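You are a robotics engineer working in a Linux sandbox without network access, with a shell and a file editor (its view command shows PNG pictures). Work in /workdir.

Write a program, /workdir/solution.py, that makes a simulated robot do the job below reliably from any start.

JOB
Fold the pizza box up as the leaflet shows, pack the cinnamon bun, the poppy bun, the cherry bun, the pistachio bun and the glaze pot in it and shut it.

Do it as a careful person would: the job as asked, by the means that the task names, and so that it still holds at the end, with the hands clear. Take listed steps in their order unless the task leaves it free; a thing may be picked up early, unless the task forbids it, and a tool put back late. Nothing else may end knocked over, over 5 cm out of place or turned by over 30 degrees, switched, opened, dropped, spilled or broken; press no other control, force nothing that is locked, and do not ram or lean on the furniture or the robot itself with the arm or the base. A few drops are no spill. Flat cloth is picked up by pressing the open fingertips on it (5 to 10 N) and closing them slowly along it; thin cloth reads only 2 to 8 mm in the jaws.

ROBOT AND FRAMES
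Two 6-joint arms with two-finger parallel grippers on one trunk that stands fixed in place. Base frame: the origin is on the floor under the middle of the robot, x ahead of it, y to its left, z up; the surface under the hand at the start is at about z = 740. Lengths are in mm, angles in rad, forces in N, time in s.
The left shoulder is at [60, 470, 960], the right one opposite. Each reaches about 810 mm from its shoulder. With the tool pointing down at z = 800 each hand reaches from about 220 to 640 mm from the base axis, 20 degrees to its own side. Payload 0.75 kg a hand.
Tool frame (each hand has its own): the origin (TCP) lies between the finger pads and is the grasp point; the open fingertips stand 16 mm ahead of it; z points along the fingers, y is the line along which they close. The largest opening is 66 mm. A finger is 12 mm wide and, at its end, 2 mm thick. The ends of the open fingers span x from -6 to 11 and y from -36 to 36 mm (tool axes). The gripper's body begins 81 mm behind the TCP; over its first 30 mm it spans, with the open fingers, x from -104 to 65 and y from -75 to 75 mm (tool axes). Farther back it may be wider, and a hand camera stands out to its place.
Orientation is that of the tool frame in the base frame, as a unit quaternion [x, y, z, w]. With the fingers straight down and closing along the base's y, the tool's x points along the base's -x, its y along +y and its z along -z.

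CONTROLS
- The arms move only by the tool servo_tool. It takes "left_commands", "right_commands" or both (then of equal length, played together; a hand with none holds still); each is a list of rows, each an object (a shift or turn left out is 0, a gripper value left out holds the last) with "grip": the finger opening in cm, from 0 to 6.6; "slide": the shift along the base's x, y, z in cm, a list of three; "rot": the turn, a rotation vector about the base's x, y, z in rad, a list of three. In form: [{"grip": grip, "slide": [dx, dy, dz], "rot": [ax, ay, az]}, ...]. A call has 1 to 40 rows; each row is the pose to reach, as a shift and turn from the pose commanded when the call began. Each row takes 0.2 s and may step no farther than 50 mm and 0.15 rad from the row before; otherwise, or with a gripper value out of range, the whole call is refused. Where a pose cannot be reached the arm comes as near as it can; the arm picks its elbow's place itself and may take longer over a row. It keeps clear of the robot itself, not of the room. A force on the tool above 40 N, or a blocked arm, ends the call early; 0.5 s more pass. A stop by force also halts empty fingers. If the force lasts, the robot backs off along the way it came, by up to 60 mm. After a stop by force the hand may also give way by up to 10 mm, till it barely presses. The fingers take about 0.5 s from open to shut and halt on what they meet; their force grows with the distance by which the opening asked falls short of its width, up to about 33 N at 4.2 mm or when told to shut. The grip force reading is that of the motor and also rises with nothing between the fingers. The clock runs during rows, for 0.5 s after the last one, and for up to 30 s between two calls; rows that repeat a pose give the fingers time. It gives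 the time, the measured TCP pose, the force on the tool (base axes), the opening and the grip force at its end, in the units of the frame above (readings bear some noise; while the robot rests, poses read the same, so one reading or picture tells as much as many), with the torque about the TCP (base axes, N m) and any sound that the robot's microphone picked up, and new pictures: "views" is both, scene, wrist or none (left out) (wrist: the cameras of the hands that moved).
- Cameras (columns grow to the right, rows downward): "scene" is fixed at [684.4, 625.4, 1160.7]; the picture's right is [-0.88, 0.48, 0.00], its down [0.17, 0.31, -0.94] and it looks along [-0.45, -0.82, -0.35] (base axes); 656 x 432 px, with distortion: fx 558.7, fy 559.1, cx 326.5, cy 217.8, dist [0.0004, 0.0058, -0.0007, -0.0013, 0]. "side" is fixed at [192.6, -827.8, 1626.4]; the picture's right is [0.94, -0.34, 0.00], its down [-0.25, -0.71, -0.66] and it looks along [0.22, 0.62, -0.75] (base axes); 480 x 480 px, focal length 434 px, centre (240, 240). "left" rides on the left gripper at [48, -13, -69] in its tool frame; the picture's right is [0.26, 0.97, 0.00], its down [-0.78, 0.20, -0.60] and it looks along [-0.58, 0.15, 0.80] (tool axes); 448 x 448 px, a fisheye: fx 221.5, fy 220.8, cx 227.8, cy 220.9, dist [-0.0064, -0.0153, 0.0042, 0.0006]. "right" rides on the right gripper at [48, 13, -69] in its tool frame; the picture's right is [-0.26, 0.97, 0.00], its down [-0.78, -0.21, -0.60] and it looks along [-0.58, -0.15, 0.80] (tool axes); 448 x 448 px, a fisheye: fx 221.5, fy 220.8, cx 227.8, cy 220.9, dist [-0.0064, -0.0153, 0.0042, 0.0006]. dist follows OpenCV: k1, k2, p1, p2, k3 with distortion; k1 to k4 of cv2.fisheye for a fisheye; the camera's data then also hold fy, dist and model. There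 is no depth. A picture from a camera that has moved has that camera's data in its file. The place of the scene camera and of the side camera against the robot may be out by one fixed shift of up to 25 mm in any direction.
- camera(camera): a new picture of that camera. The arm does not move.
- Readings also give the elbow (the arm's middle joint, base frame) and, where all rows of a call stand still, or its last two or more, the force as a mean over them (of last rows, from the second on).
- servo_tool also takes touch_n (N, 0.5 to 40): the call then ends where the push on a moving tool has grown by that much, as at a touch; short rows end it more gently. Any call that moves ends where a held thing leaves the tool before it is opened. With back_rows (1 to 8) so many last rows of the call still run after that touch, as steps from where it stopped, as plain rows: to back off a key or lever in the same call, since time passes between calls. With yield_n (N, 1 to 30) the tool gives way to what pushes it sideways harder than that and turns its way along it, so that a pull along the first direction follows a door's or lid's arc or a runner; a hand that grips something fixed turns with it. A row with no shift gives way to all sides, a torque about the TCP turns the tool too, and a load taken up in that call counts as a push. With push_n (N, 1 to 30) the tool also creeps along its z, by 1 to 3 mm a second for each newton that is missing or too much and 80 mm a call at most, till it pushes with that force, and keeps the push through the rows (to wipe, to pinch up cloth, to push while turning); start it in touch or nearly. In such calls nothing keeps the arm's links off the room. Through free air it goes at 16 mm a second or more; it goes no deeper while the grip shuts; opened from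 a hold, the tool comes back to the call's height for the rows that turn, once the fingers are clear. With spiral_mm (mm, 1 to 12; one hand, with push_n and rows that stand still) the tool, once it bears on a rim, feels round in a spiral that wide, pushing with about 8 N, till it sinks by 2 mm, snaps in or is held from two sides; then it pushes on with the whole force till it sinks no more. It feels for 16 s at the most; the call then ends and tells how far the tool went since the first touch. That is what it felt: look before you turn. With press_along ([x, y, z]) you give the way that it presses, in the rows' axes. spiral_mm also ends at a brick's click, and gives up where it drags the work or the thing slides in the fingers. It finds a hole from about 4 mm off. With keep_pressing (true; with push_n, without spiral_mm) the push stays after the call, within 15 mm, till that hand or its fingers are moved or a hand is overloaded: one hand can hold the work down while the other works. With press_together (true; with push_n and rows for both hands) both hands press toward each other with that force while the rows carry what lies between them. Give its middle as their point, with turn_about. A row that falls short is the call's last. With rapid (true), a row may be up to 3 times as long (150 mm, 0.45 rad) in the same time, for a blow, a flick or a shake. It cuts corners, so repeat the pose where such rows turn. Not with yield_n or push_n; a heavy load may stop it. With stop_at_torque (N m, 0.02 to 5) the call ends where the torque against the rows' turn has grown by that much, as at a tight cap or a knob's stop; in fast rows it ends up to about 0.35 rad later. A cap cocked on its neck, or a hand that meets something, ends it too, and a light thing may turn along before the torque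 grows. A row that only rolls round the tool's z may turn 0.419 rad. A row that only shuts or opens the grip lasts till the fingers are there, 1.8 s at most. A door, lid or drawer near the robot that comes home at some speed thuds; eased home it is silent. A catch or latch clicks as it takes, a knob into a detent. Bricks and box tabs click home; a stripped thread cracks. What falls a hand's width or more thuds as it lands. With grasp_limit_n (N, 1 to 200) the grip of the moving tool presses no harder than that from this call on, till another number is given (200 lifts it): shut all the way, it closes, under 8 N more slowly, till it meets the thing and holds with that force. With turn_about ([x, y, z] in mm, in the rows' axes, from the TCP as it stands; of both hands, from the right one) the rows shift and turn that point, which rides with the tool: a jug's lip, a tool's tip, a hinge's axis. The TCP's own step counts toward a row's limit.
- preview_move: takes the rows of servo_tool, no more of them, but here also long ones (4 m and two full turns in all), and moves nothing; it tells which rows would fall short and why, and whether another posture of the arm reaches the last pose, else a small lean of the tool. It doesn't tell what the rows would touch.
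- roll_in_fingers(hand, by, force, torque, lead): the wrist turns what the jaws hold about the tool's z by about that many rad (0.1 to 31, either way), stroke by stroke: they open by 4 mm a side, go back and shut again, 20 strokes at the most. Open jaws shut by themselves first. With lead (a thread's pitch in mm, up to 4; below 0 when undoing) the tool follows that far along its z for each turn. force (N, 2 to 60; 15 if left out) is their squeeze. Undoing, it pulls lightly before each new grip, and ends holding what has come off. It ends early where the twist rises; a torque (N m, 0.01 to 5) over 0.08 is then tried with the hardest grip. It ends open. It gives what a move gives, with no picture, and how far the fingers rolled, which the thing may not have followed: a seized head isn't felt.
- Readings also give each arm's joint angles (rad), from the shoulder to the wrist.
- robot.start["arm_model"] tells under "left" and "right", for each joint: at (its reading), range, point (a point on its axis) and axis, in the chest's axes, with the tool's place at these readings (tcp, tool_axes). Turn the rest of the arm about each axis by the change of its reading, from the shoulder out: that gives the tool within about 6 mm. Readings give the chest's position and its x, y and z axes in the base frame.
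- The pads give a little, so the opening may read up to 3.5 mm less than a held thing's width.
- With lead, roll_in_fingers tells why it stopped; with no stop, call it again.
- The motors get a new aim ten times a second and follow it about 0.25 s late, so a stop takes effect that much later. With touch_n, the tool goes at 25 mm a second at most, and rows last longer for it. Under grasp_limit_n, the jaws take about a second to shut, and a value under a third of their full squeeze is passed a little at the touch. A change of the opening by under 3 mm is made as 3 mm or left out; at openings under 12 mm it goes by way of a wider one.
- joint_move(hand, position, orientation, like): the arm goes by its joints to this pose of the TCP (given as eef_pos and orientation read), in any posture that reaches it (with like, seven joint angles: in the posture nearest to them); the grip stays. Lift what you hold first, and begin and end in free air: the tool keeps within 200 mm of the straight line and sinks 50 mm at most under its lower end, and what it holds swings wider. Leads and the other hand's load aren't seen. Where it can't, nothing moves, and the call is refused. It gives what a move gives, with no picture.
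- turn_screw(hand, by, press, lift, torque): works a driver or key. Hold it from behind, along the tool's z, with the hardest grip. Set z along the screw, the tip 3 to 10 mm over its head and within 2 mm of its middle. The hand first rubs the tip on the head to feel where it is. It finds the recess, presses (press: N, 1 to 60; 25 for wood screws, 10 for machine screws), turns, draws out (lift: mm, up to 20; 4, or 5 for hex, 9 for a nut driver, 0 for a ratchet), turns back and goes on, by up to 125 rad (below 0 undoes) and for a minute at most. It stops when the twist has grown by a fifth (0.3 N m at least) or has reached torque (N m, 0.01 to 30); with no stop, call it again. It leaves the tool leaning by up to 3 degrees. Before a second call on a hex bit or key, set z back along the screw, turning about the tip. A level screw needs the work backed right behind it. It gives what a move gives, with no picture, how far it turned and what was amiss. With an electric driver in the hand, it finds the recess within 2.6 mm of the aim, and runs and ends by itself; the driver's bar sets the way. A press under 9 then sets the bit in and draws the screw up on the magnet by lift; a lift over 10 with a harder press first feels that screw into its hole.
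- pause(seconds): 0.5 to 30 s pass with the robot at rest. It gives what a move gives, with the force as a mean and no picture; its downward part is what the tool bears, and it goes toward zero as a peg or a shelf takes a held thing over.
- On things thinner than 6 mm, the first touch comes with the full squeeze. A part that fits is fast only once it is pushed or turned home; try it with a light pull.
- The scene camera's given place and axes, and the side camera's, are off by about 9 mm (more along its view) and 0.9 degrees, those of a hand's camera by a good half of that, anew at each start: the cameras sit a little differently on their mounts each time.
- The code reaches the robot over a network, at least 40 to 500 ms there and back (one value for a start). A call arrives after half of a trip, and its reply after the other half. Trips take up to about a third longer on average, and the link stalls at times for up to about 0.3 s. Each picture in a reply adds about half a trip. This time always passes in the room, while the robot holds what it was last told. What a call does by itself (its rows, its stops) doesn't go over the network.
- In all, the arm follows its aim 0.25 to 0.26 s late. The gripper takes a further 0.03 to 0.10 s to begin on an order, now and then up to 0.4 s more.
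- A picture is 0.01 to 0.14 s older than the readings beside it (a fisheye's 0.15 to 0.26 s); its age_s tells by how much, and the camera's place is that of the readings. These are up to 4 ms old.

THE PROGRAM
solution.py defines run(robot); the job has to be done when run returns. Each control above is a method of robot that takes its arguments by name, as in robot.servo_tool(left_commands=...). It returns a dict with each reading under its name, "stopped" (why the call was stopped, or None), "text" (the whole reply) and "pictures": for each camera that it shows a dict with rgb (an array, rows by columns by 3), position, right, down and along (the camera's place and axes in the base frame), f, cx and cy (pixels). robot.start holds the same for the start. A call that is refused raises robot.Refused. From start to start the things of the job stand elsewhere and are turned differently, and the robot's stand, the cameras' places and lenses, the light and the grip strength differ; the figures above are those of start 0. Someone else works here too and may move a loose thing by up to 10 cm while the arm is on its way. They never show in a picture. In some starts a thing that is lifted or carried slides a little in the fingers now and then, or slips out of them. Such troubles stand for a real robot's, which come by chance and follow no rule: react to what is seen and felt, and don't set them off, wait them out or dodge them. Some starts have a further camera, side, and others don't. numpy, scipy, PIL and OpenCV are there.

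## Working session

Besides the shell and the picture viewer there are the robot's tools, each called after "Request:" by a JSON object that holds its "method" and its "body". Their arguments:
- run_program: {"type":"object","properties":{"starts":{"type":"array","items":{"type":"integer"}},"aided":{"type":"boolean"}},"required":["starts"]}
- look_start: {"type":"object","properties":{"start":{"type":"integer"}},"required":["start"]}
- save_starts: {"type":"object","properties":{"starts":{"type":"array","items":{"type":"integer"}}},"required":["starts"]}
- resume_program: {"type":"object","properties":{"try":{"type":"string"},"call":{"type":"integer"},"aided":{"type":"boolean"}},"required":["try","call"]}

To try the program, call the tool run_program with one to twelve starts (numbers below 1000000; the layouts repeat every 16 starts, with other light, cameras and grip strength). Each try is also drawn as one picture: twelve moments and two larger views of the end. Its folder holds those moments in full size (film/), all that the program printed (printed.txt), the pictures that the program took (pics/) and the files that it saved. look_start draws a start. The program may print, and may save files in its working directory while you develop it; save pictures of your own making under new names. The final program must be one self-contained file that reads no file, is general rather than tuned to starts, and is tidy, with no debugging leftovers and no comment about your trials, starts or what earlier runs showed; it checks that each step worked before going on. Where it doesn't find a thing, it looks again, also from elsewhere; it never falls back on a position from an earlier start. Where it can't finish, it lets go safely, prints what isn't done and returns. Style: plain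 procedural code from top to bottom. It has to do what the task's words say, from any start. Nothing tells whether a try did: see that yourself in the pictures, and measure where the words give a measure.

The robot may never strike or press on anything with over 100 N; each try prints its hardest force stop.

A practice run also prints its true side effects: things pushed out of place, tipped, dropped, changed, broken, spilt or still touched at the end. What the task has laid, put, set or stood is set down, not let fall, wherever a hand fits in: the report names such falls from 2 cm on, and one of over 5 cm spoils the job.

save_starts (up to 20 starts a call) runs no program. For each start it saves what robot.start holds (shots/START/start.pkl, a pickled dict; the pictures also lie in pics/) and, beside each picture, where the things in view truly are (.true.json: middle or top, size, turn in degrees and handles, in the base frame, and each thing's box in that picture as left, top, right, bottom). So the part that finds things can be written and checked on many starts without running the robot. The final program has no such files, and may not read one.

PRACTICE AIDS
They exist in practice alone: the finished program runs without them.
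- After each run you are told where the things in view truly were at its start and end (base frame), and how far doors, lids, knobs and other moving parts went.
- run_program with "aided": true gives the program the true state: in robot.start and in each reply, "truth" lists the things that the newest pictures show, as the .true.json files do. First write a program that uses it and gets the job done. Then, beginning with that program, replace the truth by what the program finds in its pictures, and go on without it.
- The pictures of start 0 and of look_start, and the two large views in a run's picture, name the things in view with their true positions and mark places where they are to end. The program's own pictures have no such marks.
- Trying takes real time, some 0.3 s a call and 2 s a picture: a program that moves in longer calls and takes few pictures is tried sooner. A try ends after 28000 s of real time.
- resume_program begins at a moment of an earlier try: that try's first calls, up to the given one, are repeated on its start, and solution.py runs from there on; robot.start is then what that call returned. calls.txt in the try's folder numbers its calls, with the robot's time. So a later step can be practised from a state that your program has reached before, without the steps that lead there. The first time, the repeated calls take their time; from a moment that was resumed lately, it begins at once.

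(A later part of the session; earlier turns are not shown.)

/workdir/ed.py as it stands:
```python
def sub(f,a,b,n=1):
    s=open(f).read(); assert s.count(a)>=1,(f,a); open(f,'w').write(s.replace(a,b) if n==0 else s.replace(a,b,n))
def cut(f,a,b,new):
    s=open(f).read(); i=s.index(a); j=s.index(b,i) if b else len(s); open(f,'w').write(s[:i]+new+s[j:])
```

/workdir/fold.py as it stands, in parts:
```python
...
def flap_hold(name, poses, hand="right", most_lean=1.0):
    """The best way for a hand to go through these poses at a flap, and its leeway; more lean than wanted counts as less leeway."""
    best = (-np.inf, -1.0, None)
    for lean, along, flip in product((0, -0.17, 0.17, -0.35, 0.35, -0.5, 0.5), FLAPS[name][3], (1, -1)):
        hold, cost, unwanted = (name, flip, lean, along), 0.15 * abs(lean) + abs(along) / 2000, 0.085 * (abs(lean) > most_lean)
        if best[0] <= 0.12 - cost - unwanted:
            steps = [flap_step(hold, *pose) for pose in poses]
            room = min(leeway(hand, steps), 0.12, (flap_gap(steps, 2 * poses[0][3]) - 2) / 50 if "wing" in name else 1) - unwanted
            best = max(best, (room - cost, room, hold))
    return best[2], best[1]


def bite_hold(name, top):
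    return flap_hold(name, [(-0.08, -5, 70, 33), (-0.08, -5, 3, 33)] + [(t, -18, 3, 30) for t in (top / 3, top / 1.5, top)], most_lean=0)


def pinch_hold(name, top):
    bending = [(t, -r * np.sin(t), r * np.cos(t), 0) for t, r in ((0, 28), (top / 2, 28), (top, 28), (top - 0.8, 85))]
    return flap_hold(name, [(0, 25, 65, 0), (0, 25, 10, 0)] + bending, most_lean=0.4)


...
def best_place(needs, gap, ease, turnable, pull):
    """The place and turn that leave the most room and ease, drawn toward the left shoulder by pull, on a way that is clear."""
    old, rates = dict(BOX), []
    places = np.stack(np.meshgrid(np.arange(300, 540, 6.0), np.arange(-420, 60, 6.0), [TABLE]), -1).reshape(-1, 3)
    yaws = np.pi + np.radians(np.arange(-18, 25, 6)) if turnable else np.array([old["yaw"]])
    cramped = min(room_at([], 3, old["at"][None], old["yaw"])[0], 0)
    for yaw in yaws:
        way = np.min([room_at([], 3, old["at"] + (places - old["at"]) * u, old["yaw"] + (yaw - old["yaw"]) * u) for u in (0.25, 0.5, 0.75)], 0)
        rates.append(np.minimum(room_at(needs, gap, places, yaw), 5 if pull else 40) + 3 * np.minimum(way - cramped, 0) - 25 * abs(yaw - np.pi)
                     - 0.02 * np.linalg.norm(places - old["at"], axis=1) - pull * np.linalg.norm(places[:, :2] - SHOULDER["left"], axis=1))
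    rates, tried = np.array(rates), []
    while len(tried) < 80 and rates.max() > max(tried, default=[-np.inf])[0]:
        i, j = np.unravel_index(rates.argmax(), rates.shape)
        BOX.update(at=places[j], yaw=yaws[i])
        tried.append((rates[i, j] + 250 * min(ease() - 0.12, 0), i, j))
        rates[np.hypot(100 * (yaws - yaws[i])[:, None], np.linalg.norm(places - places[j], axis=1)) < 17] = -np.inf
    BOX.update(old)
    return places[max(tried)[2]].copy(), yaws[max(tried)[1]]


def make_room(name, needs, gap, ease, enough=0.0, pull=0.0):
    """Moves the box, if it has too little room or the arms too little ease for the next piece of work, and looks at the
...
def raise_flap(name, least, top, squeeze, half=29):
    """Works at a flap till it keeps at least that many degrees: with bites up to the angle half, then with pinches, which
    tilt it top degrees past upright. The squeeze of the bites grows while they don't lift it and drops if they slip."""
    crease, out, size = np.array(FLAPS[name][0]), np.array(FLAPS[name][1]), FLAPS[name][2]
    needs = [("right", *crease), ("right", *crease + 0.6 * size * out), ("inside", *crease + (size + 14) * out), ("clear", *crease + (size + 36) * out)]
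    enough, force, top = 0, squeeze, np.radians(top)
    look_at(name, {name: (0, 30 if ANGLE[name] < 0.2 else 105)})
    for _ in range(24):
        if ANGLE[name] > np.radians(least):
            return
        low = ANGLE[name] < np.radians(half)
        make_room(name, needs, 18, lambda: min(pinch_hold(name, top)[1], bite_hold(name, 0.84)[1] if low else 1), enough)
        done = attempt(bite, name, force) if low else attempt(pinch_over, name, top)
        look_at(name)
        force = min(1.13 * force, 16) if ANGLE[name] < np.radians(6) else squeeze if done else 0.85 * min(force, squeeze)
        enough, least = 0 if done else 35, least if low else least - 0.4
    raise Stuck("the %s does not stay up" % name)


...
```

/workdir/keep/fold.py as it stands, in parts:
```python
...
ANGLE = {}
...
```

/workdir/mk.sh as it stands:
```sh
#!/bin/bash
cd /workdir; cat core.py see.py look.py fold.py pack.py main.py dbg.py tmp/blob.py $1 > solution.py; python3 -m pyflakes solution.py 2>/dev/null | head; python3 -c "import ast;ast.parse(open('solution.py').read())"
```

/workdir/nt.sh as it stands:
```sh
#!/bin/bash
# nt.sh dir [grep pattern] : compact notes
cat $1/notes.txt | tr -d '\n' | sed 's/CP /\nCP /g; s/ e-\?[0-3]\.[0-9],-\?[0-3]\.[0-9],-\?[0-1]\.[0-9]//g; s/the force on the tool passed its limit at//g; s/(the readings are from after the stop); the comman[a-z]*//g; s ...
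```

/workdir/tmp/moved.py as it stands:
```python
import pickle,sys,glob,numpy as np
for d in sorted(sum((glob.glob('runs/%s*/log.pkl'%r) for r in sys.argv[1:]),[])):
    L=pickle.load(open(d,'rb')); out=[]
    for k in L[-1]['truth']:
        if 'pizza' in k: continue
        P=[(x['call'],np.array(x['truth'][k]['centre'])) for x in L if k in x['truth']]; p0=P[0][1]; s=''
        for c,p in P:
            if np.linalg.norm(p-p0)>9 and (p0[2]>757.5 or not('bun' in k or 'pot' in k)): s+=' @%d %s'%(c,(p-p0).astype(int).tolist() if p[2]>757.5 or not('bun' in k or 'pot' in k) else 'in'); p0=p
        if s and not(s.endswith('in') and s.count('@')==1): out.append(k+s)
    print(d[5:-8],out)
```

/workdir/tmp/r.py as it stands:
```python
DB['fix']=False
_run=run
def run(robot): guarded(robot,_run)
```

```bash
cd /workdir && python3 - <<'E'
from ed import *
sub('fold.py','0.085 * (abs(lean) > most_lean)','0.29 * max(abs(lean) - most_lean, 0)')
sub('fold.py','most_lean=0.4','most_lean=0.2')
sub('fold.py','[(-0.08, -5, 70, 33), (-0.08, -5, 3, 33)]','[(-0.08, -5, 70, 33), (-0.12, -5, 3, 33)]')
sub('fold.py','enough, least = 0 if done else 35,','enough, least = 0 if done else np.inf,')
sub('fold.py','''        low = ANGLE[name] < np.radians(half)
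        make_room(name, needs, 18, lambda: min(pinch_hold(name, top)[1], bite_hold(name, 0.84)[1] if low else 1), enough)''','''        low = ANGLE[name] < np.radians(half)
        make_room(name, needs, 18, lambda: min(pinch_hold(name, top)[1], bite_hold(name, 0.84)[1] if low else 1), enough)''')
E
for r in 078_start112 078_start103 078_start98 078_start99 078_start117 077_start102 077_start104 077_start106 077_start110 078_start100; do echo $r; done | xargs -P2 -I{} sh -c 'timeout 280 python3 mock.py {} 2>&1 | tail -2 | tr "\n" " " | sed "s/|2 //g; s/[a-z]*18 [a-z]*36//g; s/\[[a-z]* [lr] [^]]*\]//g; s/[rl][fb]e80 [rl]s87//g; s/[a-z]*87//g; s/room //g; s/  */ /g"; echo'; ./mk.sh tmp/r.py
```

```text
rs0 ls0 rfe0 lfe0 lbe0 rbe0 wt0 wt40 wt60 [-89,-1.00>16 to 348,-138 y180] [16,0.12>16 to 348,-138 y180] fw90 f0 rw0 [-50,-0.39>44 to 438,-390 y180] lw0 [40,0.01>67 to 438,-162 y180] [67,0.04>53 to 456,-144 y180] [70,0.06>4 to 330,-78 y180] [4,0.12>4 to 330,-78 y180] bw21 l0 l90 END layout 7 calls 711 t 1338 cpu 39 box [330. -78. 740.] 180 
rs0 ls0 rfe0 lfe0 lbe0 rbe0 wt0 [-13,-1.00>54 to 378,-276 y180] wt40 wt60 [-88,-1.00>48 to 372,-120 y180] fw90 f0 rw0 [-22,-0.15>60 to 450,-84 y180] lw0 [86,0.12>6 to 330,0 y180] [6,0.12>6 to 330,0 y180] bw21 l0 l90 END layout 2 calls 697 t 1311 cpu 14 box [330. 0. 740.] 180 
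rs0 [-8,0.10>29 to 408,-222 y186] ls0 rfe0 lfe0 lbe0 rbe0 wt0 [22,0.01>61 to 372,-264 y180] wt40 wt60 [-74,-1.00>18 to 330,-150 y180] [18,0.10>18 to 330,-150 y180] fw90 f0 rw0 [-62,-0.57>54 to 408,-420 y180] lw0 [36,0.01>42 to 402,-420 y180] lw18 [36,0.01>42 to 402,-420 y180] lw36 [36,0.01>45 to 408,-240 y180] [45,0.03>51 to 408,-150 y180] [56,0.07>4 to 300,-90 y180] [4,0.12>4 to 300,-90 y180] bw21 l0 l90 END layout 0 calls 724 t 1326 cpu 60 box [300. -90. 740.] 180 
rs0 [-2,-0.09>34 to 480,-258 y194] [34,0.02>26 to 474,-270 y194] ls0 [9,-0.16>58 to 432,-276 y180] rfe0 lfe0 lbe0 rbe0 wt0 wt40 wt60 [-110,-1.00>42 to 414,-96 y180] fw90 f0 rw0 [-28,0.07>42 to 480,-132 y180] lw0 [108,0.05>5 to 384,24 y180] [5,0.12>5 to 384,24 y180] bw21 l0 l90 END layout 5 calls 717 t 1324 cpu 21 box [384. 24. 740.] 180 
rs0 ls0 rfe0 lfe0 lbe0 rbe0 wt0 wt40 wt60 [-31,-1.00>46 to 324,-138 y180] fw90 f0 rw0 [-62,-0.63>41 to 432,-366 y180] lw0 [41,-0.10>60 to 450,-252 y180] [60,0.02>44 to 450,-144 y180] [74,0.06>8 to 300,-54 y180] [8,0.12>8 to 300,-54 y180] bw21 l0 l90 END layout 3 calls 702 t 1255 cpu 36 box [300. -54. 740.] 180 
rs0 ls0 rfe0 lfe0 [24,0.02>41 to 462,-270 y180] lbe0 rbe0 wt0 [30,-0.04>42 to 426,-294 y180] wt40 wt60 [-124,-1.00>-15 to 408,-156 y162] [-15,0.10>-15 to 408,-156 y162] fw90 f0 [-17,0.11>42 to 420,-168 y180] rw0 [-26,0.07>37 to 432,-330 y192] lw0 [37,0.01>56 to 504,-204 y174] [67,-1.00>7 to 384,-120 y180] [7,0.12>7 to 384,-120 y180] bw21 l0 l90 END layout 6 calls 766 t 1433 cpu 35 box [ 384. -120. 740.] 180 
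rs0 [-518,-0.00>44 to 372,-222 y149] ls0 [45,0.12>55 to 372,-222 y180] rfe0 lfe0 lbe0 rbe0 wt0 [40,0.02>76 to 354,-258 y180] wt40 wt60 [-62,-1.00>40 to 324,-144 y180] fw90 f0 rw0 [-65,-0.63>46 to 414,-414 y180] lw0 [46,0.01>70 to 342,-198 y180] [70,0.03>88 to 360,-144 y180] [86,0.12>8 to 300,-66 y180] [8,0.12>8 to 300,-66 y180] bw21 l0 l90 END layout 8 calls 734 t 1314 cpu 36 box [300. -66. 740.] 180 
rs0 [-28,-0.61>21 to 402,-288 y182] ls0 rfe0 lfe0 lbe0 rbe0 wt0 wt40 wt60 [-108,-1.00>-13 to 348,-204 y162] [-13,-0.01>-10 to 354,-198 y162] fw90 f0 [-38,0.12>46 to 348,-204 y180] rw0 [-56,-0.39>39 to 510,-198 y162] lw0 [42,-1.00>5 to 318,-150 y180] [5,0.12>5 to 318,-150 y180] bw21 l0 l90 END layout 14 calls 704 t 1320 cpu 22 box [ 318. -150. 740.] 180 
rs0 [-7,-0.10>40 to 438,-210 y185] ls0 rfe0 lfe0 lbe0 rbe0 wt0 [18,-0.09>58 to 378,-264 y180] wt40 wt60 [-77,-1.00>40 to 360,-126 y180] fw90 f0 rw0 [-30,-0.27>58 to 444,-78 y180] lw0 [72,0.12>6 to 330,0 y180] [6,0.12>6 to 330,0 y180] bw21 l0 l90 END layout 4 calls 705 t 1318 cpu 12 box [330. 0. 740.] 180 
rs0 [-6,0.12>41 to 426,-336 y144] ls0 [41,0.12>47 to 426,-282 y180] rfe0 lfe0 lbe0 rbe0 wt0 wt40 wt60 [-113,-1.00>-2 to 336,-174 y168] [-2,0.06>-2 to 336,-174 y168] fw90 f0 [-21,0.11>40 to 360,-174 y180] rw0 [-40,-0.27>42 to 432,-372 y180] lw0 [43,-0.10>48 to 486,-264 y180] [48,0.03>48 to 486,-174 y180] [48,0.04>52 to 498,-180 y174] [49,-1.00>4 to 324,-126 y180] [4,0.12>4 to 324,-126 y180] bw21 l0 l90 END layout 10 calls 749 t 1390 cpu 56 box [ 324. -126. 740.] 180 
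```

```bash
cd /workdir && python3 - <<'E'
from ed import *
sub('fold.py','len(tried) < 80 and','len(tried) < 150 and')
sub('fold.py','axis=1)) < 17] = -np.inf','axis=1)) < 17 + len(tried) / 5] = -np.inf')
E
for r in 078_start112 077_start106 ; do echo $r; done | xargs -P2 -I{} sh -c 'timeout 280 python3 mock.py {} 2>&1 | tail -2 | tr "\n" " " | sed "s/|2 //g; s/[a-z]*18 [a-z]*36//g; s/\[[a-z]* [lr] [^]]*\]//g; s/[rl][fb]e80 [rl]s87//g; s/[a-z]*87//g; s/room //g; s/  */ /g"; echo'; ./mk.sh tmp/r.py
```

```text
rs0 [-8,0.10>29 to 408,-222 y186] ls0 rfe0 lfe0 lbe0 rbe0 wt0 [22,0.01>61 to 366,-264 y180] wt40 wt60 [-72,-1.00>18 to 330,-150 y180] [18,0.10>18 to 330,-150 y180] fw90 f0 rw0 [-62,-0.57>42 to 420,-384 y180] lw0 [26,-0.10>43 to 354,-420 y192] [63,-1.00>4 to 300,-90 y180] [4,0.12>4 to 300,-90 y180] bw21 l0 l90 END layout 0 calls 714 t 1310 cpu 24 box [300. -90. 740.] 180 
rs0 [-6,0.12>41 to 426,-336 y144] ls0 [41,0.12>41 to 414,-276 y180] rfe0 lfe0 lbe0 rbe0 wt0 wt40 wt60 [-102,-1.00>-6 to 318,-162 y180] [-6,0.06>3 to 336,-168 y174] [3,-0.01>3 to 336,-168 y174] fw90 f0 rw0 [-82,-0.66>42 to 432,-372 y180] lw0 [43,-0.10>72 to 462,-204 y168] [68,-1.00>4 to 324,-126 y180] [4,0.12>4 to 324,-126 y180] bw21 l0 l90 END layout 10 calls 723 t 1319 cpu 34 box [ 324. -126. 740.] 180 
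```

Request:
{"method": "run_program", "body": {"starts": [105,123,108,109,111,112], "aided": true}}

```text
start 105: the program ran to its end; ended at 2098 s after 970 calls; force stops 0; side effects: none; picture: runs/079_start105/film.png
truly, at the start (base frame, mm): pizza box middle [433.0, -163.0, 741.0], turned 167.0 degrees; cinnamon bun middle [403.0, 127.0, 762.0]; pizza box inside top [432.0, -165.0, 743.0], turned 167.0 degrees; poppy bun middle [416.0, 216.0, 762.0]; cherry bun middle [492.0, 115.0, 762.0]; pistachio bun middle [504.0, 203.0, 762.0]; glaze pot middle [581.0, 102.0, 764.0], turned -98.0 degrees; pizza box right side middle [318.0, -136.0, 741.0], turned to -0.0 degrees (shut 90.0, open 0.0); pizza box right front ear middle [346.0, -17.0, 741.0], turned to -0.0 degrees (shut 90.0, open 0.0); pizza box front wall middle [461.0, -43.0, 741.0], turned to -0.0 degrees (shut 90.0, open 0.0); pizza box wall top middle [467.0, -14.0, 741.0], turned to -0.0 degrees (shut 90.0, open 0.0); pizza box right back ear middle [290.0, -255.0, 741.0], turned to 0.0 degrees (shut 90.0, open 0.0); pizza box inner wall middle [474.0, 15.0, 741.0], turned to -0.0 degrees (shut 90.0, open 0.0); pizza box back wall middle [405.0, -283.0, 741.0], turned to -0.0 degrees (shut 90.0, open 0.0); pizza box left side middle [548.0, -190.0, 741.0], turned to -0.0 degrees (shut 90.0, open 0.0); pizza box left front ear middle [575.0, -70.0, 741.0], turned to -0.0 degrees (shut 90.0, open 0.0)
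truly, at the end (base frame, mm): pizza box middle [385.0, -38.0, 741.0], turned -179.0 degrees; cinnamon bun middle [342.0, -79.0, 755.0]; pizza box inside top [385.0, -40.0, 743.0], turned -179.0 degrees; poppy bun middle [429.0, -79.0, 755.0]; cherry bun middle [427.0, 4.0, 755.0]; pistachio bun middle [340.0, 2.0, 755.0]; glaze pot middle [385.0, -43.0, 757.0], turned -69.0 degrees; dark serving board middle [498.0, 159.0, 745.0], turned -98.0 degrees; pizza box wall top middle [383.0, 55.0, 795.0], turned to 81.2 degrees (shut 90.0, open 0.0); pizza box right back ear middle [325.0, -133.0, 768.0], turned to 90.0 degrees (shut 90.0, open 0.0); pizza box back wall middle [387.0, -135.0, 768.0], turned to 90.4 degrees (shut 90.0, open 0.0); pizza box front wall middle [382.0, 59.0, 768.0], turned to 89.5 degrees (shut 90.0, open 0.0); pizza box right front ear middle [320.0, 54.0, 768.0], turned to 89.6 degrees (shut 90.0, open 0.0); pizza box inner wall middle [383.0, 51.0, 769.0], turned to 97.9 degrees (shut 90.0, open 0.0); pizza box lid flap middle [383.0, 48.0, 766.0], turned to 88.7 degrees (shut 90.0, open 0.0); pizza box left back ear middle [449.0, -130.0, 768.0], turned to 90.0 degrees (shut 90.0, open 0.0)
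truly, parts that move: pizza box right side turns from 90 (shut) to 0 (open) degrees: -0 at the start, -0 to 139.9 on the way, 89.5 at the end; pizza box right front ear turns from 90 (shut) to 0 (open) degrees: -0 at the start, -7.9 to 145.2 on the way, 89.6 at the end; pizza box front wall turns from 90 (shut) to 0 (open) degrees: -0 at the start, -0.1 to 91.4 on the way, 89.5 at the end; pizza box wall top turns from 90 (shut) to 0 (open) degrees: -0 at the start, -0 to 97.2 on the way, 81.2 at the end; pizza box right back ear turns from 90 (shut) to 0 (open) degrees: 0 at the start, -8.1 to 145 on the way, 90 at the end; pizza box inner wall turns from 90 (shut) to 0 (open) degrees: -0 at the start, -3.8 to 109 on the way, 97.9 at the end; pizza box back wall turns from 90 (shut) to 0 (open) degrees: -0 at the start, -0.6 to 90.4 on the way, 90.4 at the end; pizza box left side turns from 90 (shut) to 0 (open) degrees: -0 at the start, -0 to 141.2 on the way, 89.5 at the end

start 123: the program ran to its end; ended at 1621 s after 763 calls; force stops 0; side effects: bun box lid is still touched; bun box right dust is still touched; picture: runs/079_start123/film.png
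truly, at the start (base frame, mm): pizza box middle [360.0, -155.0, 741.0], turned -167.0 degrees; cinnamon bun middle [324.0, 124.0, 762.0]; pizza box inside top [361.0, -157.0, 743.0], turned -167.0 degrees; poppy bun middle [311.0, 213.0, 762.0]; cherry bun middle [414.0, 137.0, 762.0]; pistachio bun middle [400.0, 226.0, 762.0]; glaze pot middle [502.0, 150.0, 764.0], turned -82.0 degrees; pizza box front wall middle [332.0, -35.0, 741.0], turned to -0.0 degrees (shut 90.0, open 0.0); pizza box wall top middle [325.0, -6.0, 741.0], turned to -0.0 degrees (shut 90.0, open 0.0); pizza box inner wall middle [319.0, 23.0, 741.0], turned to 0.0 degrees (shut 90.0, open 0.0); pizza box right front ear middle [217.0, -63.0, 741.0], turned to -0.0 degrees (shut 90.0, open 0.0); pizza box right side middle [245.0, -182.0, 741.0], turned to 0.0 degrees (shut 90.0, open 0.0); pizza box left front ear middle [447.0, -9.0, 741.0], turned to -0.0 degrees (shut 90.0, open 0.0); pizza box left side middle [475.0, -128.0, 741.0], turned to 0.0 degrees (shut 90.0, open 0.0); pizza box back wall middle [388.0, -275.0, 741.0], turned to -0.0 degrees (shut 90.0, open 0.0); dark serving board middle [407.0, 182.0, 745.0], turned -82.0 degrees
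truly, at the end (base frame, mm): pizza box middle [570.0, -522.0, 1026.0], turned 103.0 degrees; cinnamon bun middle [324.0, 124.0, 762.0]; pizza box inside top [568.0, -521.0, 1027.0], turned 103.0 degrees; poppy bun middle [311.0, 213.0, 762.0]; cherry bun middle [413.0, 134.0, 762.0]; pistachio bun middle [400.0, 226.0, 762.0]; glaze pot middle [502.0, 150.0, 764.0], turned -82.0 degrees; pizza box right lid wing middle [317.0, -494.0, 950.0], turned to 33.0 degrees (shut 90.0, open 0.0); pizza box lid middle [331.0, -548.0, 1039.0], turned to 7.4 degrees (shut 90.0, open 0.0); pizza box right back ear middle [466.0, -485.0, 984.0], turned to 84.1 degrees (shut 90.0, open 0.0); pizza box lid flap middle [238.0, -532.0, 1056.0], turned to 84.0 degrees (shut 90.0, open 0.0); pizza box back wall middle [448.0, -540.0, 1030.0], turned to -1.0 degrees (shut 90.0, open 0.0); pizza box left back ear middle [477.0, -538.0, 1098.0], turned to 82.4 degrees (shut 90.0, open 0.0); pizza box left lid wing middle [338.0, -593.0, 1137.0], turned to 0.2 degrees (shut 90.0, open 0.0); pizza box right side middle [558.0, -459.0, 954.0], turned to 88.7 degrees (shut 90.0, open 0.0); pizza box left side middle [576.0, -536.0, 1121.0], turned to 88.7 degrees (shut 90.0, open 0.0)
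truly, parts that move: pizza box front wall turns from 90 (shut) to 0 (open) degrees: -0 at the start, -0.1 to 91.3 on the way, 89.5 at the end; pizza box wall top turns from 90 (shut) to 0 (open) degrees: -0 at the start, -0.1 to 100.5 on the way, 80.6 at the end; pizza box inner wall turns from 90 (shut) to 0 (open) degrees: 0 at the start, -3.1 to 108.9 on the way, 98.6 at the end; pizza box right front ear turns from 90 (shut) to 0 (open) degrees: -0 at the start, -7.5 to 146.3 on the way, 89.6 at the end; pizza box right side turns from 90 (shut) to 0 (open) degrees: 0 at the start, 0 to 139.7 on the way, 88.7 at the end; pizza box left front ear turns from 90 (shut) to 0 (open) degrees: -0 at the start, -9.8 to 142.3 on the way, 89.6 at the end; pizza box left side turns from 90 (shut) to 0 (open) degrees: 0 at the start, 0 to 140.8 on the way, 88.7 at the end; pizza box back wall turns from 90 (shut) to 0 (open) degrees: -0 at the start, -2.7 to 11.4 on the way, -1 at the end

start 108: the program ran to its end; ended at 2270 s after 1066 calls; force stops 1, the hardest at 40 N; side effects: none; picture: runs/079_start108/film.png
truly, at the start (base frame, mm): pizza box middle [432.0, -182.0, 741.0], turned -178.0 degrees; cinnamon bun middle [420.0, 111.0, 762.0]; pizza box inside top [432.0, -184.0, 743.0], turned -178.0 degrees; poppy bun middle [392.0, 196.0, 762.0]; cherry bun middle [506.0, 139.0, 762.0]; pistachio bun middle [477.0, 224.0, 762.0]; glaze pot middle [591.0, 168.0, 764.0], turned -71.0 degrees; pizza box right front ear middle [310.0, -64.0, 741.0], turned to -0.0 degrees (shut 90.0, open 0.0); pizza box right side middle [314.0, -186.0, 741.0], turned to 0.0 degrees (shut 90.0, open 0.0); pizza box front wall middle [428.0, -59.0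, 741.0], turned to -0.0 degrees (shut 90.0, open 0.0); pizza box wall top middle [427.0, -29.0, 741.0], turned to -0.0 degrees (shut 90.0, open 0.0); pizza box inner wall middle [426.0, 0.0, 741.0], turned to 0.0 degrees (shut 90.0, open 0.0); pizza box right back ear middle [318.0, -309.0, 741.0], turned to 0.0 degrees (shut 90.0, open 0.0); pizza box back wall middle [436.0, -306.0, 741.0], turned to -0.0 degrees (shut 90.0, open 0.0); dark serving board middle [491.0, 182.0, 745.0], turned -71.0 degrees; pizza box left front ear middle [546.0, -56.0, 741.0], turned to -0.0 degrees (shut 90.0, open 0.0)
truly, at the end (base frame, mm): pizza box middle [390.0, -32.0, 741.0], turned -179.0 degrees; cinnamon bun middle [350.0, -73.0, 755.0]; pizza box inside top [390.0, -34.0, 743.0], turned -179.0 degrees; poppy bun middle [429.0, -67.0, 755.0]; cherry bun middle [429.0, 13.0, 755.0]; pistachio bun middle [349.0, 6.0, 755.0]; glaze pot middle [389.0, -35.0, 757.0], turned -117.0 degrees; dark serving board middle [492.0, 190.0, 745.0], turned -74.0 degrees; pizza box wall top middle [388.0, 61.0, 795.0], turned to 80.7 degrees (shut 90.0, open 0.0); pizza box front wall middle [388.0, 65.0, 768.0], turned to 89.5 degrees (shut 90.0, open 0.0); pizza box right front ear middle [326.0, 60.0, 768.0], turned to 89.6 degrees (shut 90.0, open 0.0); pizza box inner wall middle [388.0, 58.0, 769.0], turned to 98.4 degrees (shut 90.0, open 0.0); pizza box lid flap middle [388.0, 54.0, 766.0], turned to 88.7 degrees (shut 90.0, open 0.0); pizza box right back ear middle [329.0, -126.0, 768.0], turned to 90.0 degrees (shut 90.0, open 0.0); pizza box back wall middle [391.0, -129.0, 768.0], turned to 90.4 degrees (shut 90.0, open 0.0); pizza box left front ear middle [451.0, 62.0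, 768.0], turned to 89.6 degrees (shut 90.0, open 0.0)
truly, parts that move: pizza box right front ear turns from 90 (shut) to 0 (open) degrees: -0 at the start, -8.7 to 145.2 on the way, 89.6 at the end; pizza box right side turns from 90 (shut) to 0 (open) degrees: 0 at the start, 0 to 140.3 on the way, 89.5 at the end; pizza box front wall turns from 90 (shut) to 0 (open) degrees: -0 at the start, -0.2 to 91.3 on the way, 89.5 at the end; pizza box wall top turns from 90 (shut) to 0 (open) degrees: -0 at the start, -0 to 96 on the way, 80.7 at the end; pizza box inner wall turns from 90 (shut) to 0 (open) degrees: 0 at the start, -2.8 to 109.9 on the way, 98.4 at the end; pizza box right back ear turns from 90 (shut) to 0 (open) degrees: 0 at the start, -9 to 146.8 on the way, 90 at the end; pizza box back wall turns from 90 (shut) to 0 (open) degrees: -0 at the start, -0.2 to 90.4 on the way, 90.4 at the end; pizza box left front ear turns from 90 (shut) to 0 (open) degrees: -0 at the start, -10.7 to 141.8 on the way, 89.6 at the end

start 109: the program ran to its end; ended at 2283 s after 1029 calls; force stops 0; side effects: none; picture: runs/079_start109/film.png
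truly, at the start (base frame, mm): pizza box middle [379.0, -114.0, 741.0], turned 146.0 degrees; cinnamon bun middle [333.0, 191.0, 762.0]; pizza box inside top [378.0, -115.0, 743.0], turned 146.0 degrees; poppy bun middle [327.0, 281.0, 762.0]; cherry bun middle [423.0, 197.0, 762.0]; pistachio bun middle [417.0, 287.0, 762.0]; glaze pot middle [512.0, 203.0, 764.0], turned -86.0 degrees; pizza box right side middle [281.0, -48.0, 741.0], turned to 0.0 degrees (shut 90.0, open 0.0); pizza box right front ear middle [350.0, 54.0, 741.0], turned to -0.0 degrees (shut 90.0, open 0.0); pizza box front wall middle [448.0, -12.0, 741.0], turned to -0.0 degrees (shut 90.0, open 0.0); pizza box wall top middle [465.0, 13.0, 741.0], turned to -0.0 degrees (shut 90.0, open 0.0); pizza box inner wall middle [481.0, 37.0, 741.0], turned to -0.0 degrees (shut 90.0, open 0.0); dark serving board middle [420.0, 242.0, 745.0], turned -86.0 degrees; pizza box right back ear middle [212.0, -149.0, 741.0], turned to 0.0 degrees (shut 90.0, open 0.0); pizza box back wall middle [309.0, -216.0, 741.0], turned to -0.0 degrees (shut 90.0, open 0.0); pizza box left side middle [476.0, -181.0, 741.0], turned to -0.0 degrees (shut 90.0, open 0.0)
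truly, at the end (base frame, mm): pizza box middle [293.0, 31.0, 741.0], turned -178.0 degrees; cinnamon bun middle [252.0, -15.0, 755.0]; pizza box inside top [293.0, 30.0, 743.0], turned -178.0 degrees; poppy bun middle [335.0, -12.0, 755.0]; cherry bun middle [331.0, 74.0, 755.0]; pistachio bun middle [251.0, 72.0, 755.0]; glaze pot middle [291.0, 28.0, 757.0], turned -146.0 degrees; dark serving board middle [420.0, 242.0, 745.0], turned -86.0 degrees; pizza box wall top middle [290.0, 125.0, 795.0], turned to 81.5 degrees (shut 90.0, open 0.0); pizza box left front ear middle [353.0, 126.0, 768.0], turned to 89.6 degrees (shut 90.0, open 0.0); pizza box front wall middle [290.0, 128.0, 768.0], turned to 89.5 degrees (shut 90.0, open 0.0); pizza box inner wall middle [290.0, 121.0, 769.0], turned to 97.6 degrees (shut 90.0, open 0.0); pizza box lid flap middle [290.0, 118.0, 766.0], turned to 88.5 degrees (shut 90.0, open 0.0); pizza box right front ear middle [228.0, 123.0, 768.0], turned to 89.6 degrees (shut 90.0, open 0.0); pizza box lid middle [293.0, 27.0, 791.0], turned to 91.7 degrees (shut 90.0, open 0.0); dark trug handle middle [675.0, 490.0, 748.0], turned -90.0 degrees
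truly, parts that move: pizza box right side turns from 90 (shut) to 0 (open) degrees: 0 at the start, 0 to 141.1 on the way, 89.5 at the end; pizza box right front ear turns from 90 (shut) to 0 (open) degrees: -0 at the start, -10.5 to 143.9 on the way, 89.6 at the end; pizza box front wall turns from 90 (shut) to 0 (open) degrees: -0 at the start, -0.2 to 91.2 on the way, 89.5 at the end; pizza box wall top turns from 90 (shut) to 0 (open) degrees: -0 at the start, -0 to 97.5 on the way, 81.5 at the end; pizza box inner wall turns from 90 (shut) to 0 (open) degrees: -0 at the start, -3.8 to 104.9 on the way, 97.6 at the end; pizza box right back ear turns from 90 (shut) to 0 (open) degrees: 0 at the start, -10.7 to 144.9 on the way, 89.8 at the end; pizza box back wall turns from 90 (shut) to 0 (open) degrees: -0 at the start, -1.3 to 90.3 on the way, 90.3 at the end; pizza box left side turns from 90 (shut) to 0 (open) degrees: -0 at the start, -0 to 141.6 on the way, 89.5 at the end

start 111: the program ran to its end; ended at 2687 s after 1170 calls; force stops 0; side effects: none; picture: runs/079_start111/film.png
truly, at the start (base frame, mm): pizza box middle [439.0, -218.0, 741.0], turned 167.0 degrees; cinnamon bun middle [348.0, 98.0, 762.0]; pizza box inside top [438.0, -220.0, 743.0], turned 167.0 degrees; poppy bun middle [345.0, 188.0, 762.0]; cherry bun middle [439.0, 102.0, 762.0]; pistachio bun middle [435.0, 191.0, 762.0]; glaze pot middle [528.0, 106.0, 764.0], turned -88.0 degrees; pizza box right front ear middle [352.0, -72.0, 741.0], turned to -0.0 degrees (shut 90.0, open 0.0); pizza box right side middle [324.0, -191.0, 741.0], turned to 0.0 degrees (shut 90.0, open 0.0); dark serving board middle [436.0, 147.0, 745.0], turned -88.0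 degrees; pizza box front wall middle [467.0, -99.0, 741.0], turned to -0.0 degrees (shut 90.0, open 0.0); pizza box right back ear middle [295.0, -310.0, 741.0], turned to 0.0 degrees (shut 90.0, open 0.0); pizza box wall top middle [474.0, -69.0, 741.0], turned to -0.0 degrees (shut 90.0, open 0.0); pizza box inner wall middle [481.0, -41.0, 741.0], turned to 0.0 degrees (shut 90.0, open 0.0); pizza box back wall middle [410.0, -338.0, 741.0], turned to -0.0 degrees (shut 90.0, open 0.0)
truly, at the end (base frame, mm): pizza box middle [334.0, -56.0, 741.0], turned -180.0 degrees; cinnamon bun middle [293.0, -99.0, 755.0]; pizza box inside top [334.0, -58.0, 743.0], turned -180.0 degrees; poppy bun middle [379.0, -97.0, 755.0]; cherry bun middle [375.0, -11.0, 755.0]; pistachio bun middle [293.0, -17.0, 755.0]; glaze pot middle [334.0, -61.0, 757.0], turned -109.0 degrees; dark serving board middle [436.0, 147.0, 745.0], turned -88.0 degrees; pizza box back wall middle [335.0, -153.0, 768.0], turned to 90.4 degrees (shut 90.0, open 0.0); pizza box right back ear middle [273.0, -150.0, 768.0], turned to 90.0 degrees (shut 90.0, open 0.0); pizza box left back ear middle [397.0, -149.0, 768.0], turned to 90.0 degrees (shut 90.0, open 0.0); pizza box wall top middle [333.0, 37.0, 795.0], turned to 82.0 degrees (shut 90.0, open 0.0); pizza box front wall middle [333.0, 41.0, 768.0], turned to 89.5 degrees (shut 90.0, open 0.0); pizza box inner wall middle [334.0, 33.0, 769.0], turned to 97.1 degrees (shut 90.0, open 0.0); pizza box left front ear middle [396.0, 38.0, 768.0], turned to 89.6 degrees (shut 90.0, open 0.0); pizza box right front ear middle [271.0, 37.0, 768.0], turned to 89.6 degrees (shut 90.0, open 0.0)
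truly, parts that move: pizza box right front ear turns from 90 (shut) to 0 (open) degrees: -0 at the start, -9.3 to 142 on the way, 89.6 at the end; pizza box right side turns from 90 (shut) to 0 (open) degrees: 0 at the start, 0 to 140.6 on the way, 89.5 at the end; pizza box front wall turns from 90 (shut) to 0 (open) degrees: -0 at the start, -0.2 to 91.2 on the way, 89.5 at the end; pizza box right back ear turns from 90 (shut) to 0 (open) degrees: 0 at the start, -9.6 to 145.1 on the way, 90 at the end; pizza box wall top turns from 90 (shut) to 0 (open) degrees: -0 at the start, -0 to 97.2 on the way, 82 at the end; pizza box inner wall turns from 90 (shut) to 0 (open) degrees: 0 at the start, -4 to 102 on the way, 97.1 at the end; pizza box back wall turns from 90 (shut) to 0 (open) degrees: -0 at the start, -1 to 90.4 on the way, 90.4 at the end; pizza box lid turns from 90 (shut) to 0 (open) degrees: 0 at the start, -1.5 to 91.6 on the way, 91.6 at the end

start 112: the program ran to its end; ended at 2635 s after 1145 calls; force stops 2, the hardest at 40 N; side effects: none; picture: runs/079_start112/film.png
truly, at the start (base frame, mm): pizza box middle [431.0, -176.0, 741.0], turned -175.0 degrees; cinnamon bun middle [328.0, 72.0, 762.0]; pizza box inside top [431.0, -178.0, 743.0], turned -175.0 degrees; poppy bun middle [294.0, 156.0, 762.0]; cherry bun middle [412.0, 106.0, 762.0]; pistachio bun middle [377.0, 189.0, 762.0]; glaze pot middle [495.0, 140.0, 764.0], turned -68.0 degrees; dark serving board middle [394.0, 148.0, 745.0], turned -68.0 degrees; pizza box right side middle [313.0, -187.0, 741.0], turned to 0.0 degrees (shut 90.0, open 0.0); pizza box right front ear middle [302.0, -65.0, 741.0], turned to -0.0 degrees (shut 90.0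, open 0.0); pizza box front wall middle [419.0, -54.0, 741.0], turned to -0.0 degrees (shut 90.0, open 0.0); dark trug handle middle [675.0, 390.0, 748.0], turned -90.0 degrees; pizza box wall top middle [416.0, -24.0, 741.0], turned to -0.0 degrees (shut 90.0, open 0.0); pizza box inner wall middle [414.0, 5.0, 741.0], turned to 0.0 degrees (shut 90.0, open 0.0); pizza box right back ear middle [325.0, -309.0, 741.0], turned to 0.0 degrees (shut 90.0, open 0.0); pizza box back wall middle [442.0, -299.0, 741.0], turned to -0.0 degrees (shut 90.0, open 0.0)
truly, at the end (base frame, mm): pizza box middle [308.0, -86.0, 741.0], turned 177.0 degrees; cinnamon bun middle [265.0, -125.0, 755.0]; pizza box inside top [308.0, -88.0, 743.0], turned 177.0 degrees; poppy bun middle [344.0, -128.0, 755.0]; cherry bun middle [347.0, -39.0, 755.0]; pistachio bun middle [265.0, -47.0, 755.0]; glaze pot middle [302.0, -90.0, 757.0], turned -113.0 degrees; dark serving board middle [395.0, 149.0, 745.0], turned -68.0 degrees; pizza box left back ear middle [366.0, -182.0, 768.0], turned to 89.8 degrees (shut 90.0, open 0.0); pizza box back wall middle [304.0, -182.0, 768.0], turned to 90.3 degrees (shut 90.0, open 0.0); pizza box right back ear middle [242.0, -176.0, 768.0], turned to 89.8 degrees (shut 90.0, open 0.0); box leaflet middle [708.0, -504.0, 873.0], turned -93.0 degrees; dark trug handle middle [675.0, 390.0, 748.0], turned -90.0 degrees; pizza box wall top middle [312.0, 7.0, 795.0], turned to 81.4 degrees (shut 90.0, open 0.0); pizza box lid middle [308.0, -91.0, 791.0], turned to 91.6 degrees (shut 90.0, open 0.0); pizza box front wall middle [313.0, 11.0, 768.0], turned to 89.5 degrees (shut 90.0, open 0.0)
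truly, parts that move: pizza box right side turns from 90 (shut) to 0 (open) degrees: 0 at the start, 0 to 139.4 on the way, 89.4 at the end; pizza box right front ear turns from 90 (shut) to 0 (open) degrees: -0 at the start, -6.8 to 143.5 on the way, 89.6 at the end; pizza box front wall turns from 90 (shut) to 0 (open) degrees: -0 at the start, -0.1 to 98.6 on the way, 89.5 at the end; pizza box wall top turns from 90 (shut) to 0 (open) degrees: -0 at the start, -0.1 to 103.6 on the way, 81.4 at the end; pizza box inner wall turns from 90 (shut) to 0 (open) degrees: 0 at the start, -4.1 to 108.5 on the way, 97.8 at the end; pizza box right back ear turns from 90 (shut) to 0 (open) degrees: 0 at the start, -7 to 144.7 on the way, 89.8 at the end; pizza box back wall turns from 90 (shut) to 0 (open) degrees: -0 at the start, -0.4 to 90.3 on the way, 90.3 at the end; pizza box left side turns from 90 (shut) to 0 (open) degrees: 0 at the start, 0 to 141.4 on the way, 89.4 at the end
```

```bash
cd /workdir; ./nt.sh runs/079_start123 "CP raise_lid" | cut -c1-700; for s in 105 123 108 109 111 112; do echo == $s; ./nt.sh runs/079_start$s "CP (raise|roll_f)" | sed 's/CP \([a-z_]*\) call [^|]*//; s/g-\?[0-9.]* //g; s/r[0-9.]*=[0-9/]* o=[0-9/]*/P/g; s/room //g; s/ f[0-9]*\/2//g;s/(\([-0-9]*\))//g' | cut -c1-700; done; python3 tmp/moved.py 079
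```

```text
CP raise_lid_flaps call 580 t=1230 box 327,-135 y179 |f 1(0) g0.4 c-1 t-15=10 |f 10(10) c-1 t-4=56 |f 28(29) c-10 |f 29(30) [room 34,0.12>40 to 330,-102 y180] c-11 |f 29(30) [room 33,0.12>40 to 330,-96 y180] c-11 |f 29(30) [room 33,0.12>40 to 330,-96 y180] c-3 t-15=119 |f 66(66) r2.0=90 o=143 |f 85(84) |rw 2(0) [room -35,-0.60>41 to 438,-90 y174] | g1.3 c-2 t-15=17 |rw 18(17) c-1 t-4=68 |rw 18(36) f8/7 e92.3,115.5,146.9 |rw 18(36) f15/7 e11.8,-96.8,116.6 |rw 18(36) f23/7 e44.5,-326.6,108.8 Stopped, as the box is not to be seen. Not done: folding the lid's wings and flap, packing the buns and the pot, shutting the box.
== 105
|rs -0 [-22,0.10>45 to 492,-222 y166] | c-3 t-15=17 |rs 18 c-3 t-3=64 |rs 34 P |rs 84 |ls 0 [-16,-0.00>41 to 426,-222 y180] | c-1 t-13=16 |ls 17 c1 t-6=68 |ls 35 P |ls 84 
|wt 1 [25,-0.03>42 to 414,-294 y180] | c-0 t1=28/14 |wt 10 c-2 t-4=51/12 |wt 25 c-1 t-9=90/10 |wt 45 P |wt 56 
|f 1 c1 t-15=18 |f 18 c-1 t-2=86 |f 48 P |f 85 |rw 2 [-37,0.07>40 to 528,-150 y168] | c-5 t-8=36 |rw 19 c-6 t-0=64 |rw 35 [67,0.03>44 to 450,-354 y186] | P |rw 86 |lw 1 [47,0.01>41 to 528,-96 y168] | c0 t-14=18 |lw 19 c1 t-5=71 |lw 37 P |lw 87 |f 85 [29,0.12>6 to 384,-48 y180] | f86/7 [6,0.12>6 to 384,-48 y180] 
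== 123
|rs -0 [-5,-0.11>-1 to 384,-162 y193] | [-4,-0.01>-8 to 396,-150 y192] | [-7,0.11>-11 to 402,-138 y192] | c-1 t-13=10 |rs 10 [-11,0.12>-2 to 390,-156 y191] | [-5,0.12>-11 to 402,-138 y192] | [-12,0.11>-10 to 402,-138 y192] c-0 t-5=53 |rs 29 [-16,0.10>-7 to 402,-144 y190] | [-10,0.10>-2 to 390,-156 y191] | [-5,0.12>-10 to 402,-138 y192] | c-2 t-6=83 |rs 47 [-7,0.12>5 to 390,-162 y189] | [-0,0.12>4 to 390,-162 y189] P |rs 83 |ls -0 c-1 t-15=12 |ls 12 c0 t-6=63 |ls 35 P |ls 83 
|wt 1 [19,-1.00>44 to 354,-258 y180] | c-0 t0=27/15 |wt 10 c-2 t-4=51/11 |wt 24 c-0 t-16=100/8 |wt 56 
|f 1 c-1 t-15=10 |f 10 c-1 t-4=56 |f 28 c-10 |f 29 [34,0.12>40 to 330,-102 y180] c-11 |f 29 [33,0.12>40 to 330,-96 y180] c-11 |f 29 [33,0.12>40 to 330,-96 y180] c-3 t-15=119 |f 66 P |f 85 |rw 2 [-35,-0.60>41 to 438,-90 y174] | c-2 t-15=17 |rw 18 c-1 t-4=68 |rw 18 f8/7 e92.3,115.5,146.9 |rw 18 f15/7 e11.8,-96.8,116.6 |rw 18 f23/7 e44.5,-326.6,108.8 Stopped, as the box is not to be seen. Not done: foldinthe lid's wings and flap, packinthe buns and the pot, shuttinthe box.
== 108
|rs 0 [-29,0.12>28 to 486,-312 y182] | c-8 t-7=36 |rs 17 c-10 |rs 16 [10,0.04>31 to 492,-300 y179] | [24,0.10>28 to 486,-324 y180] | [25,0.12>28 to 486,-318 y181] c-7 |rs 17 [26,0.10>28 to 486,-318 y181] c-9 SHORT ['stopped in row 2 (right hand):  40 N '] |rs 17 [18,0.07>28 to 486,-318 y180] | [27,0.11>28 to 486,-318 y181] c-6 t1=70 |rs 40 P |rs 85 |ls 1 [6,-0.05>46 to 426,-276 y180] | c-1 t-15=12 |ls 14 c-0 t-5=63 |ls 34 P |ls 84 
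|wt 1 c-0 t1=28/14 |wt 12 c-1 t-4=50/12 |wt 25 c1 t-12=93/10 |wt 48 P |wt 55 
|f 0 c-3 t-14=17 |f 18 c-3 t-2=66 |f 34 P |f 86 |rw 2 [-41,0.07>40 to 438,-336 y192] | c-5 t-9=36 |rw 17 c-10 |rw 19 [13,0.03>40 to 438,-336 y192] | [37,0.10>40 to 438,-336 y192] c-6 t2=75 |rw 41 P |rw 86 |lw 2 [26,0.01>49 to 534,-102 y168] | c-3 t-13=14 |lw 16 c0 t-4=66 |lw 34 P |lw 87 |f 85 [47,0.12>6 to 390,-42 y180] | f82/7 [5,0.12>6 to 390,-42 y180] 
== 109
|rs 0 c-0 t-15=0 |rs 0 c-0 t-12=15 |rs 16 c1 t-4=65 |rs 35 P |rs 84 |ls -0 [55,0.12>40 to 384,-150 y180] | c-0 t-15=0 |ls 0 c-0 t-15=15 |ls 16 c1 t-5=64 |ls 36 P |ls 83 
|wt 1 [2,-1.00>74 to 354,-258 y180] | c-1 t-14=0/-0 |wt 2 c-0 t-14=6/-1 |wt 6 c-1 t-14=8/-1 |wt 8 c-1 t-4=45/14 |wt 21 c-1 t-16=94/10 ~ |wt 48 P |wt 57 
|f 1 c-1 t-14=18 |f 18 c-1 t-1=83 |f 47 P |f 86 |rw 3 [-27,-0.33>56 to 408,-48 y180] | c-4 t-12=18 |rw 19 c-6 t-2=67 |rw 36 P |rw 87 |lw 3 c-0 t-13=0 |lw 2 c-10 t-15=0 |lw 3 c-1 t-15=0 |lw 2 c0 t-15=4 |lw 6 c-0 t-15=20 |lw 21 c1 t-5=75 |lw 40 P |lw 87 |f 85 [70,0.12>4 to 300,30 y180] | [8,0.12>4 to 300,30 y180] 
== 111
|rs 0 c-8 t-6=35 |rs 20 c-7 |rs 20 [50,0.12>51 to 468,-222 y165] c-7 |rs 21 [52,0.12>52 to 474,-222 y165] c-7 |rs 21 [54,0.12>52 to 480,-222 y164] c-7 |rs 21 [56,0.11>57 to 468,-228 y163] | [59,0.12>58 to 474,-228 y164] c-8 |rs 21 [61,0.12>63 to 480,-234 y163] c-7 |rs 21 [62,0.12>63 to 480,-234 y163] c-8 |rs 21 [64,0.11>63 to 486,-234 y162] c-9 |rs 22 [66,0.10>81 to 492,-252 y162] | [75,0.12>75 to 474,-246 y162] | [76,0.12>75 to 480,-246 y162] c-8 |rs 21 [78,0.12>81 to 486,-252 y162] c-8 |rs 22 [80,0.12>81 to 492,-252 y161] c-7 |rs 22 [82,0.12>81 to 480,-252 y161] | [83,0.12>81 to 486,-252 y161] c-11 |rs 22 [84,0.12>85 to 492,-258 y160] c-7 |rs 21 [77,0.12>79 to 498,-258 y160] c-6 t0=68 |rs 
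|wt 1 c-0 t1=27/15 |wt 10 c-0 t1=55/14 |wt 27 c-3 t0=76/12 |wt 42 P |wt 55 
|f 1 c-1 t-14=19 |f 19 c-2 t-0=82 |f 46 P |f 86 |rw 3 [-64,-0.47>44 to 438,-102 y180] | c-7 t-6=37 |rw 19 c-7 |rw 21 [51,0.09>48 to 444,-102 y180] | [48,0.11>48 to 444,-102 y180] c-6 t3=73 |rw 41 P |rw 87 |lw 2 c-0 t-13=11 |lw 13 c-1 t-4=62 |lw 34 P |lw 86 |f 85 [42,0.12>8 to 336,-66 y180] | f82/7 [9,0.12>8 to 336,-66 y180] 
== 112
|rs -0 [-8,0.12>42 to 396,-240 y186] | c-0 t-14=16 |rs 17 c-4 t-3=62 |rs 35 r5.9=70 |rs 38 [-9,0.09>40 to 408,-234 y184] | r4.2=77 |rs 41 P |rs 84 |ls 0 c-1 t-12=10 |ls 11 c-0 t-5=56 |ls 31 P |ls 84 f83/7 
|wt 1 [30,0.04>70 to 396,-282 y180] | c-0 t0=28/15 |wt 10 c-2 t-1=55/13 |wt 28 c-2 t-17=104/10 |wt 58 
|f 2 c-0 t-15=14 |f 15 c-1 t-5=68 |f 37 P |f 86 |rw 3 [2,0.02>48 to 414,-384 y180] | c-1 t-16=18 |rw 18 c-5 t-2=69 |rw 36 P |rw 86 |lw 3 [14,-0.10>42 to 354,-420 y192] | [45,0.04>42 to 354,-420 y192] c0 t-12=14 |lw 15 [54,0.04>48 to 348,-420 y192] c-0 t-4=66 |lw 37 [51,0.04>51 to 342,-420 y192] P |lw 88 |f 85 [58,-1.00>4 to 300,-90 y180] | [4,0.12>4 to 300,-90 y180] 
079_start105 []
079_start108 []
079_start109 ['glaze pot @966 [-221, -176, -6]']
079_start111 ['glaze pot @1037 [-28, 64, 0] @1105 in']
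079_start112 []
079_start123 []
```

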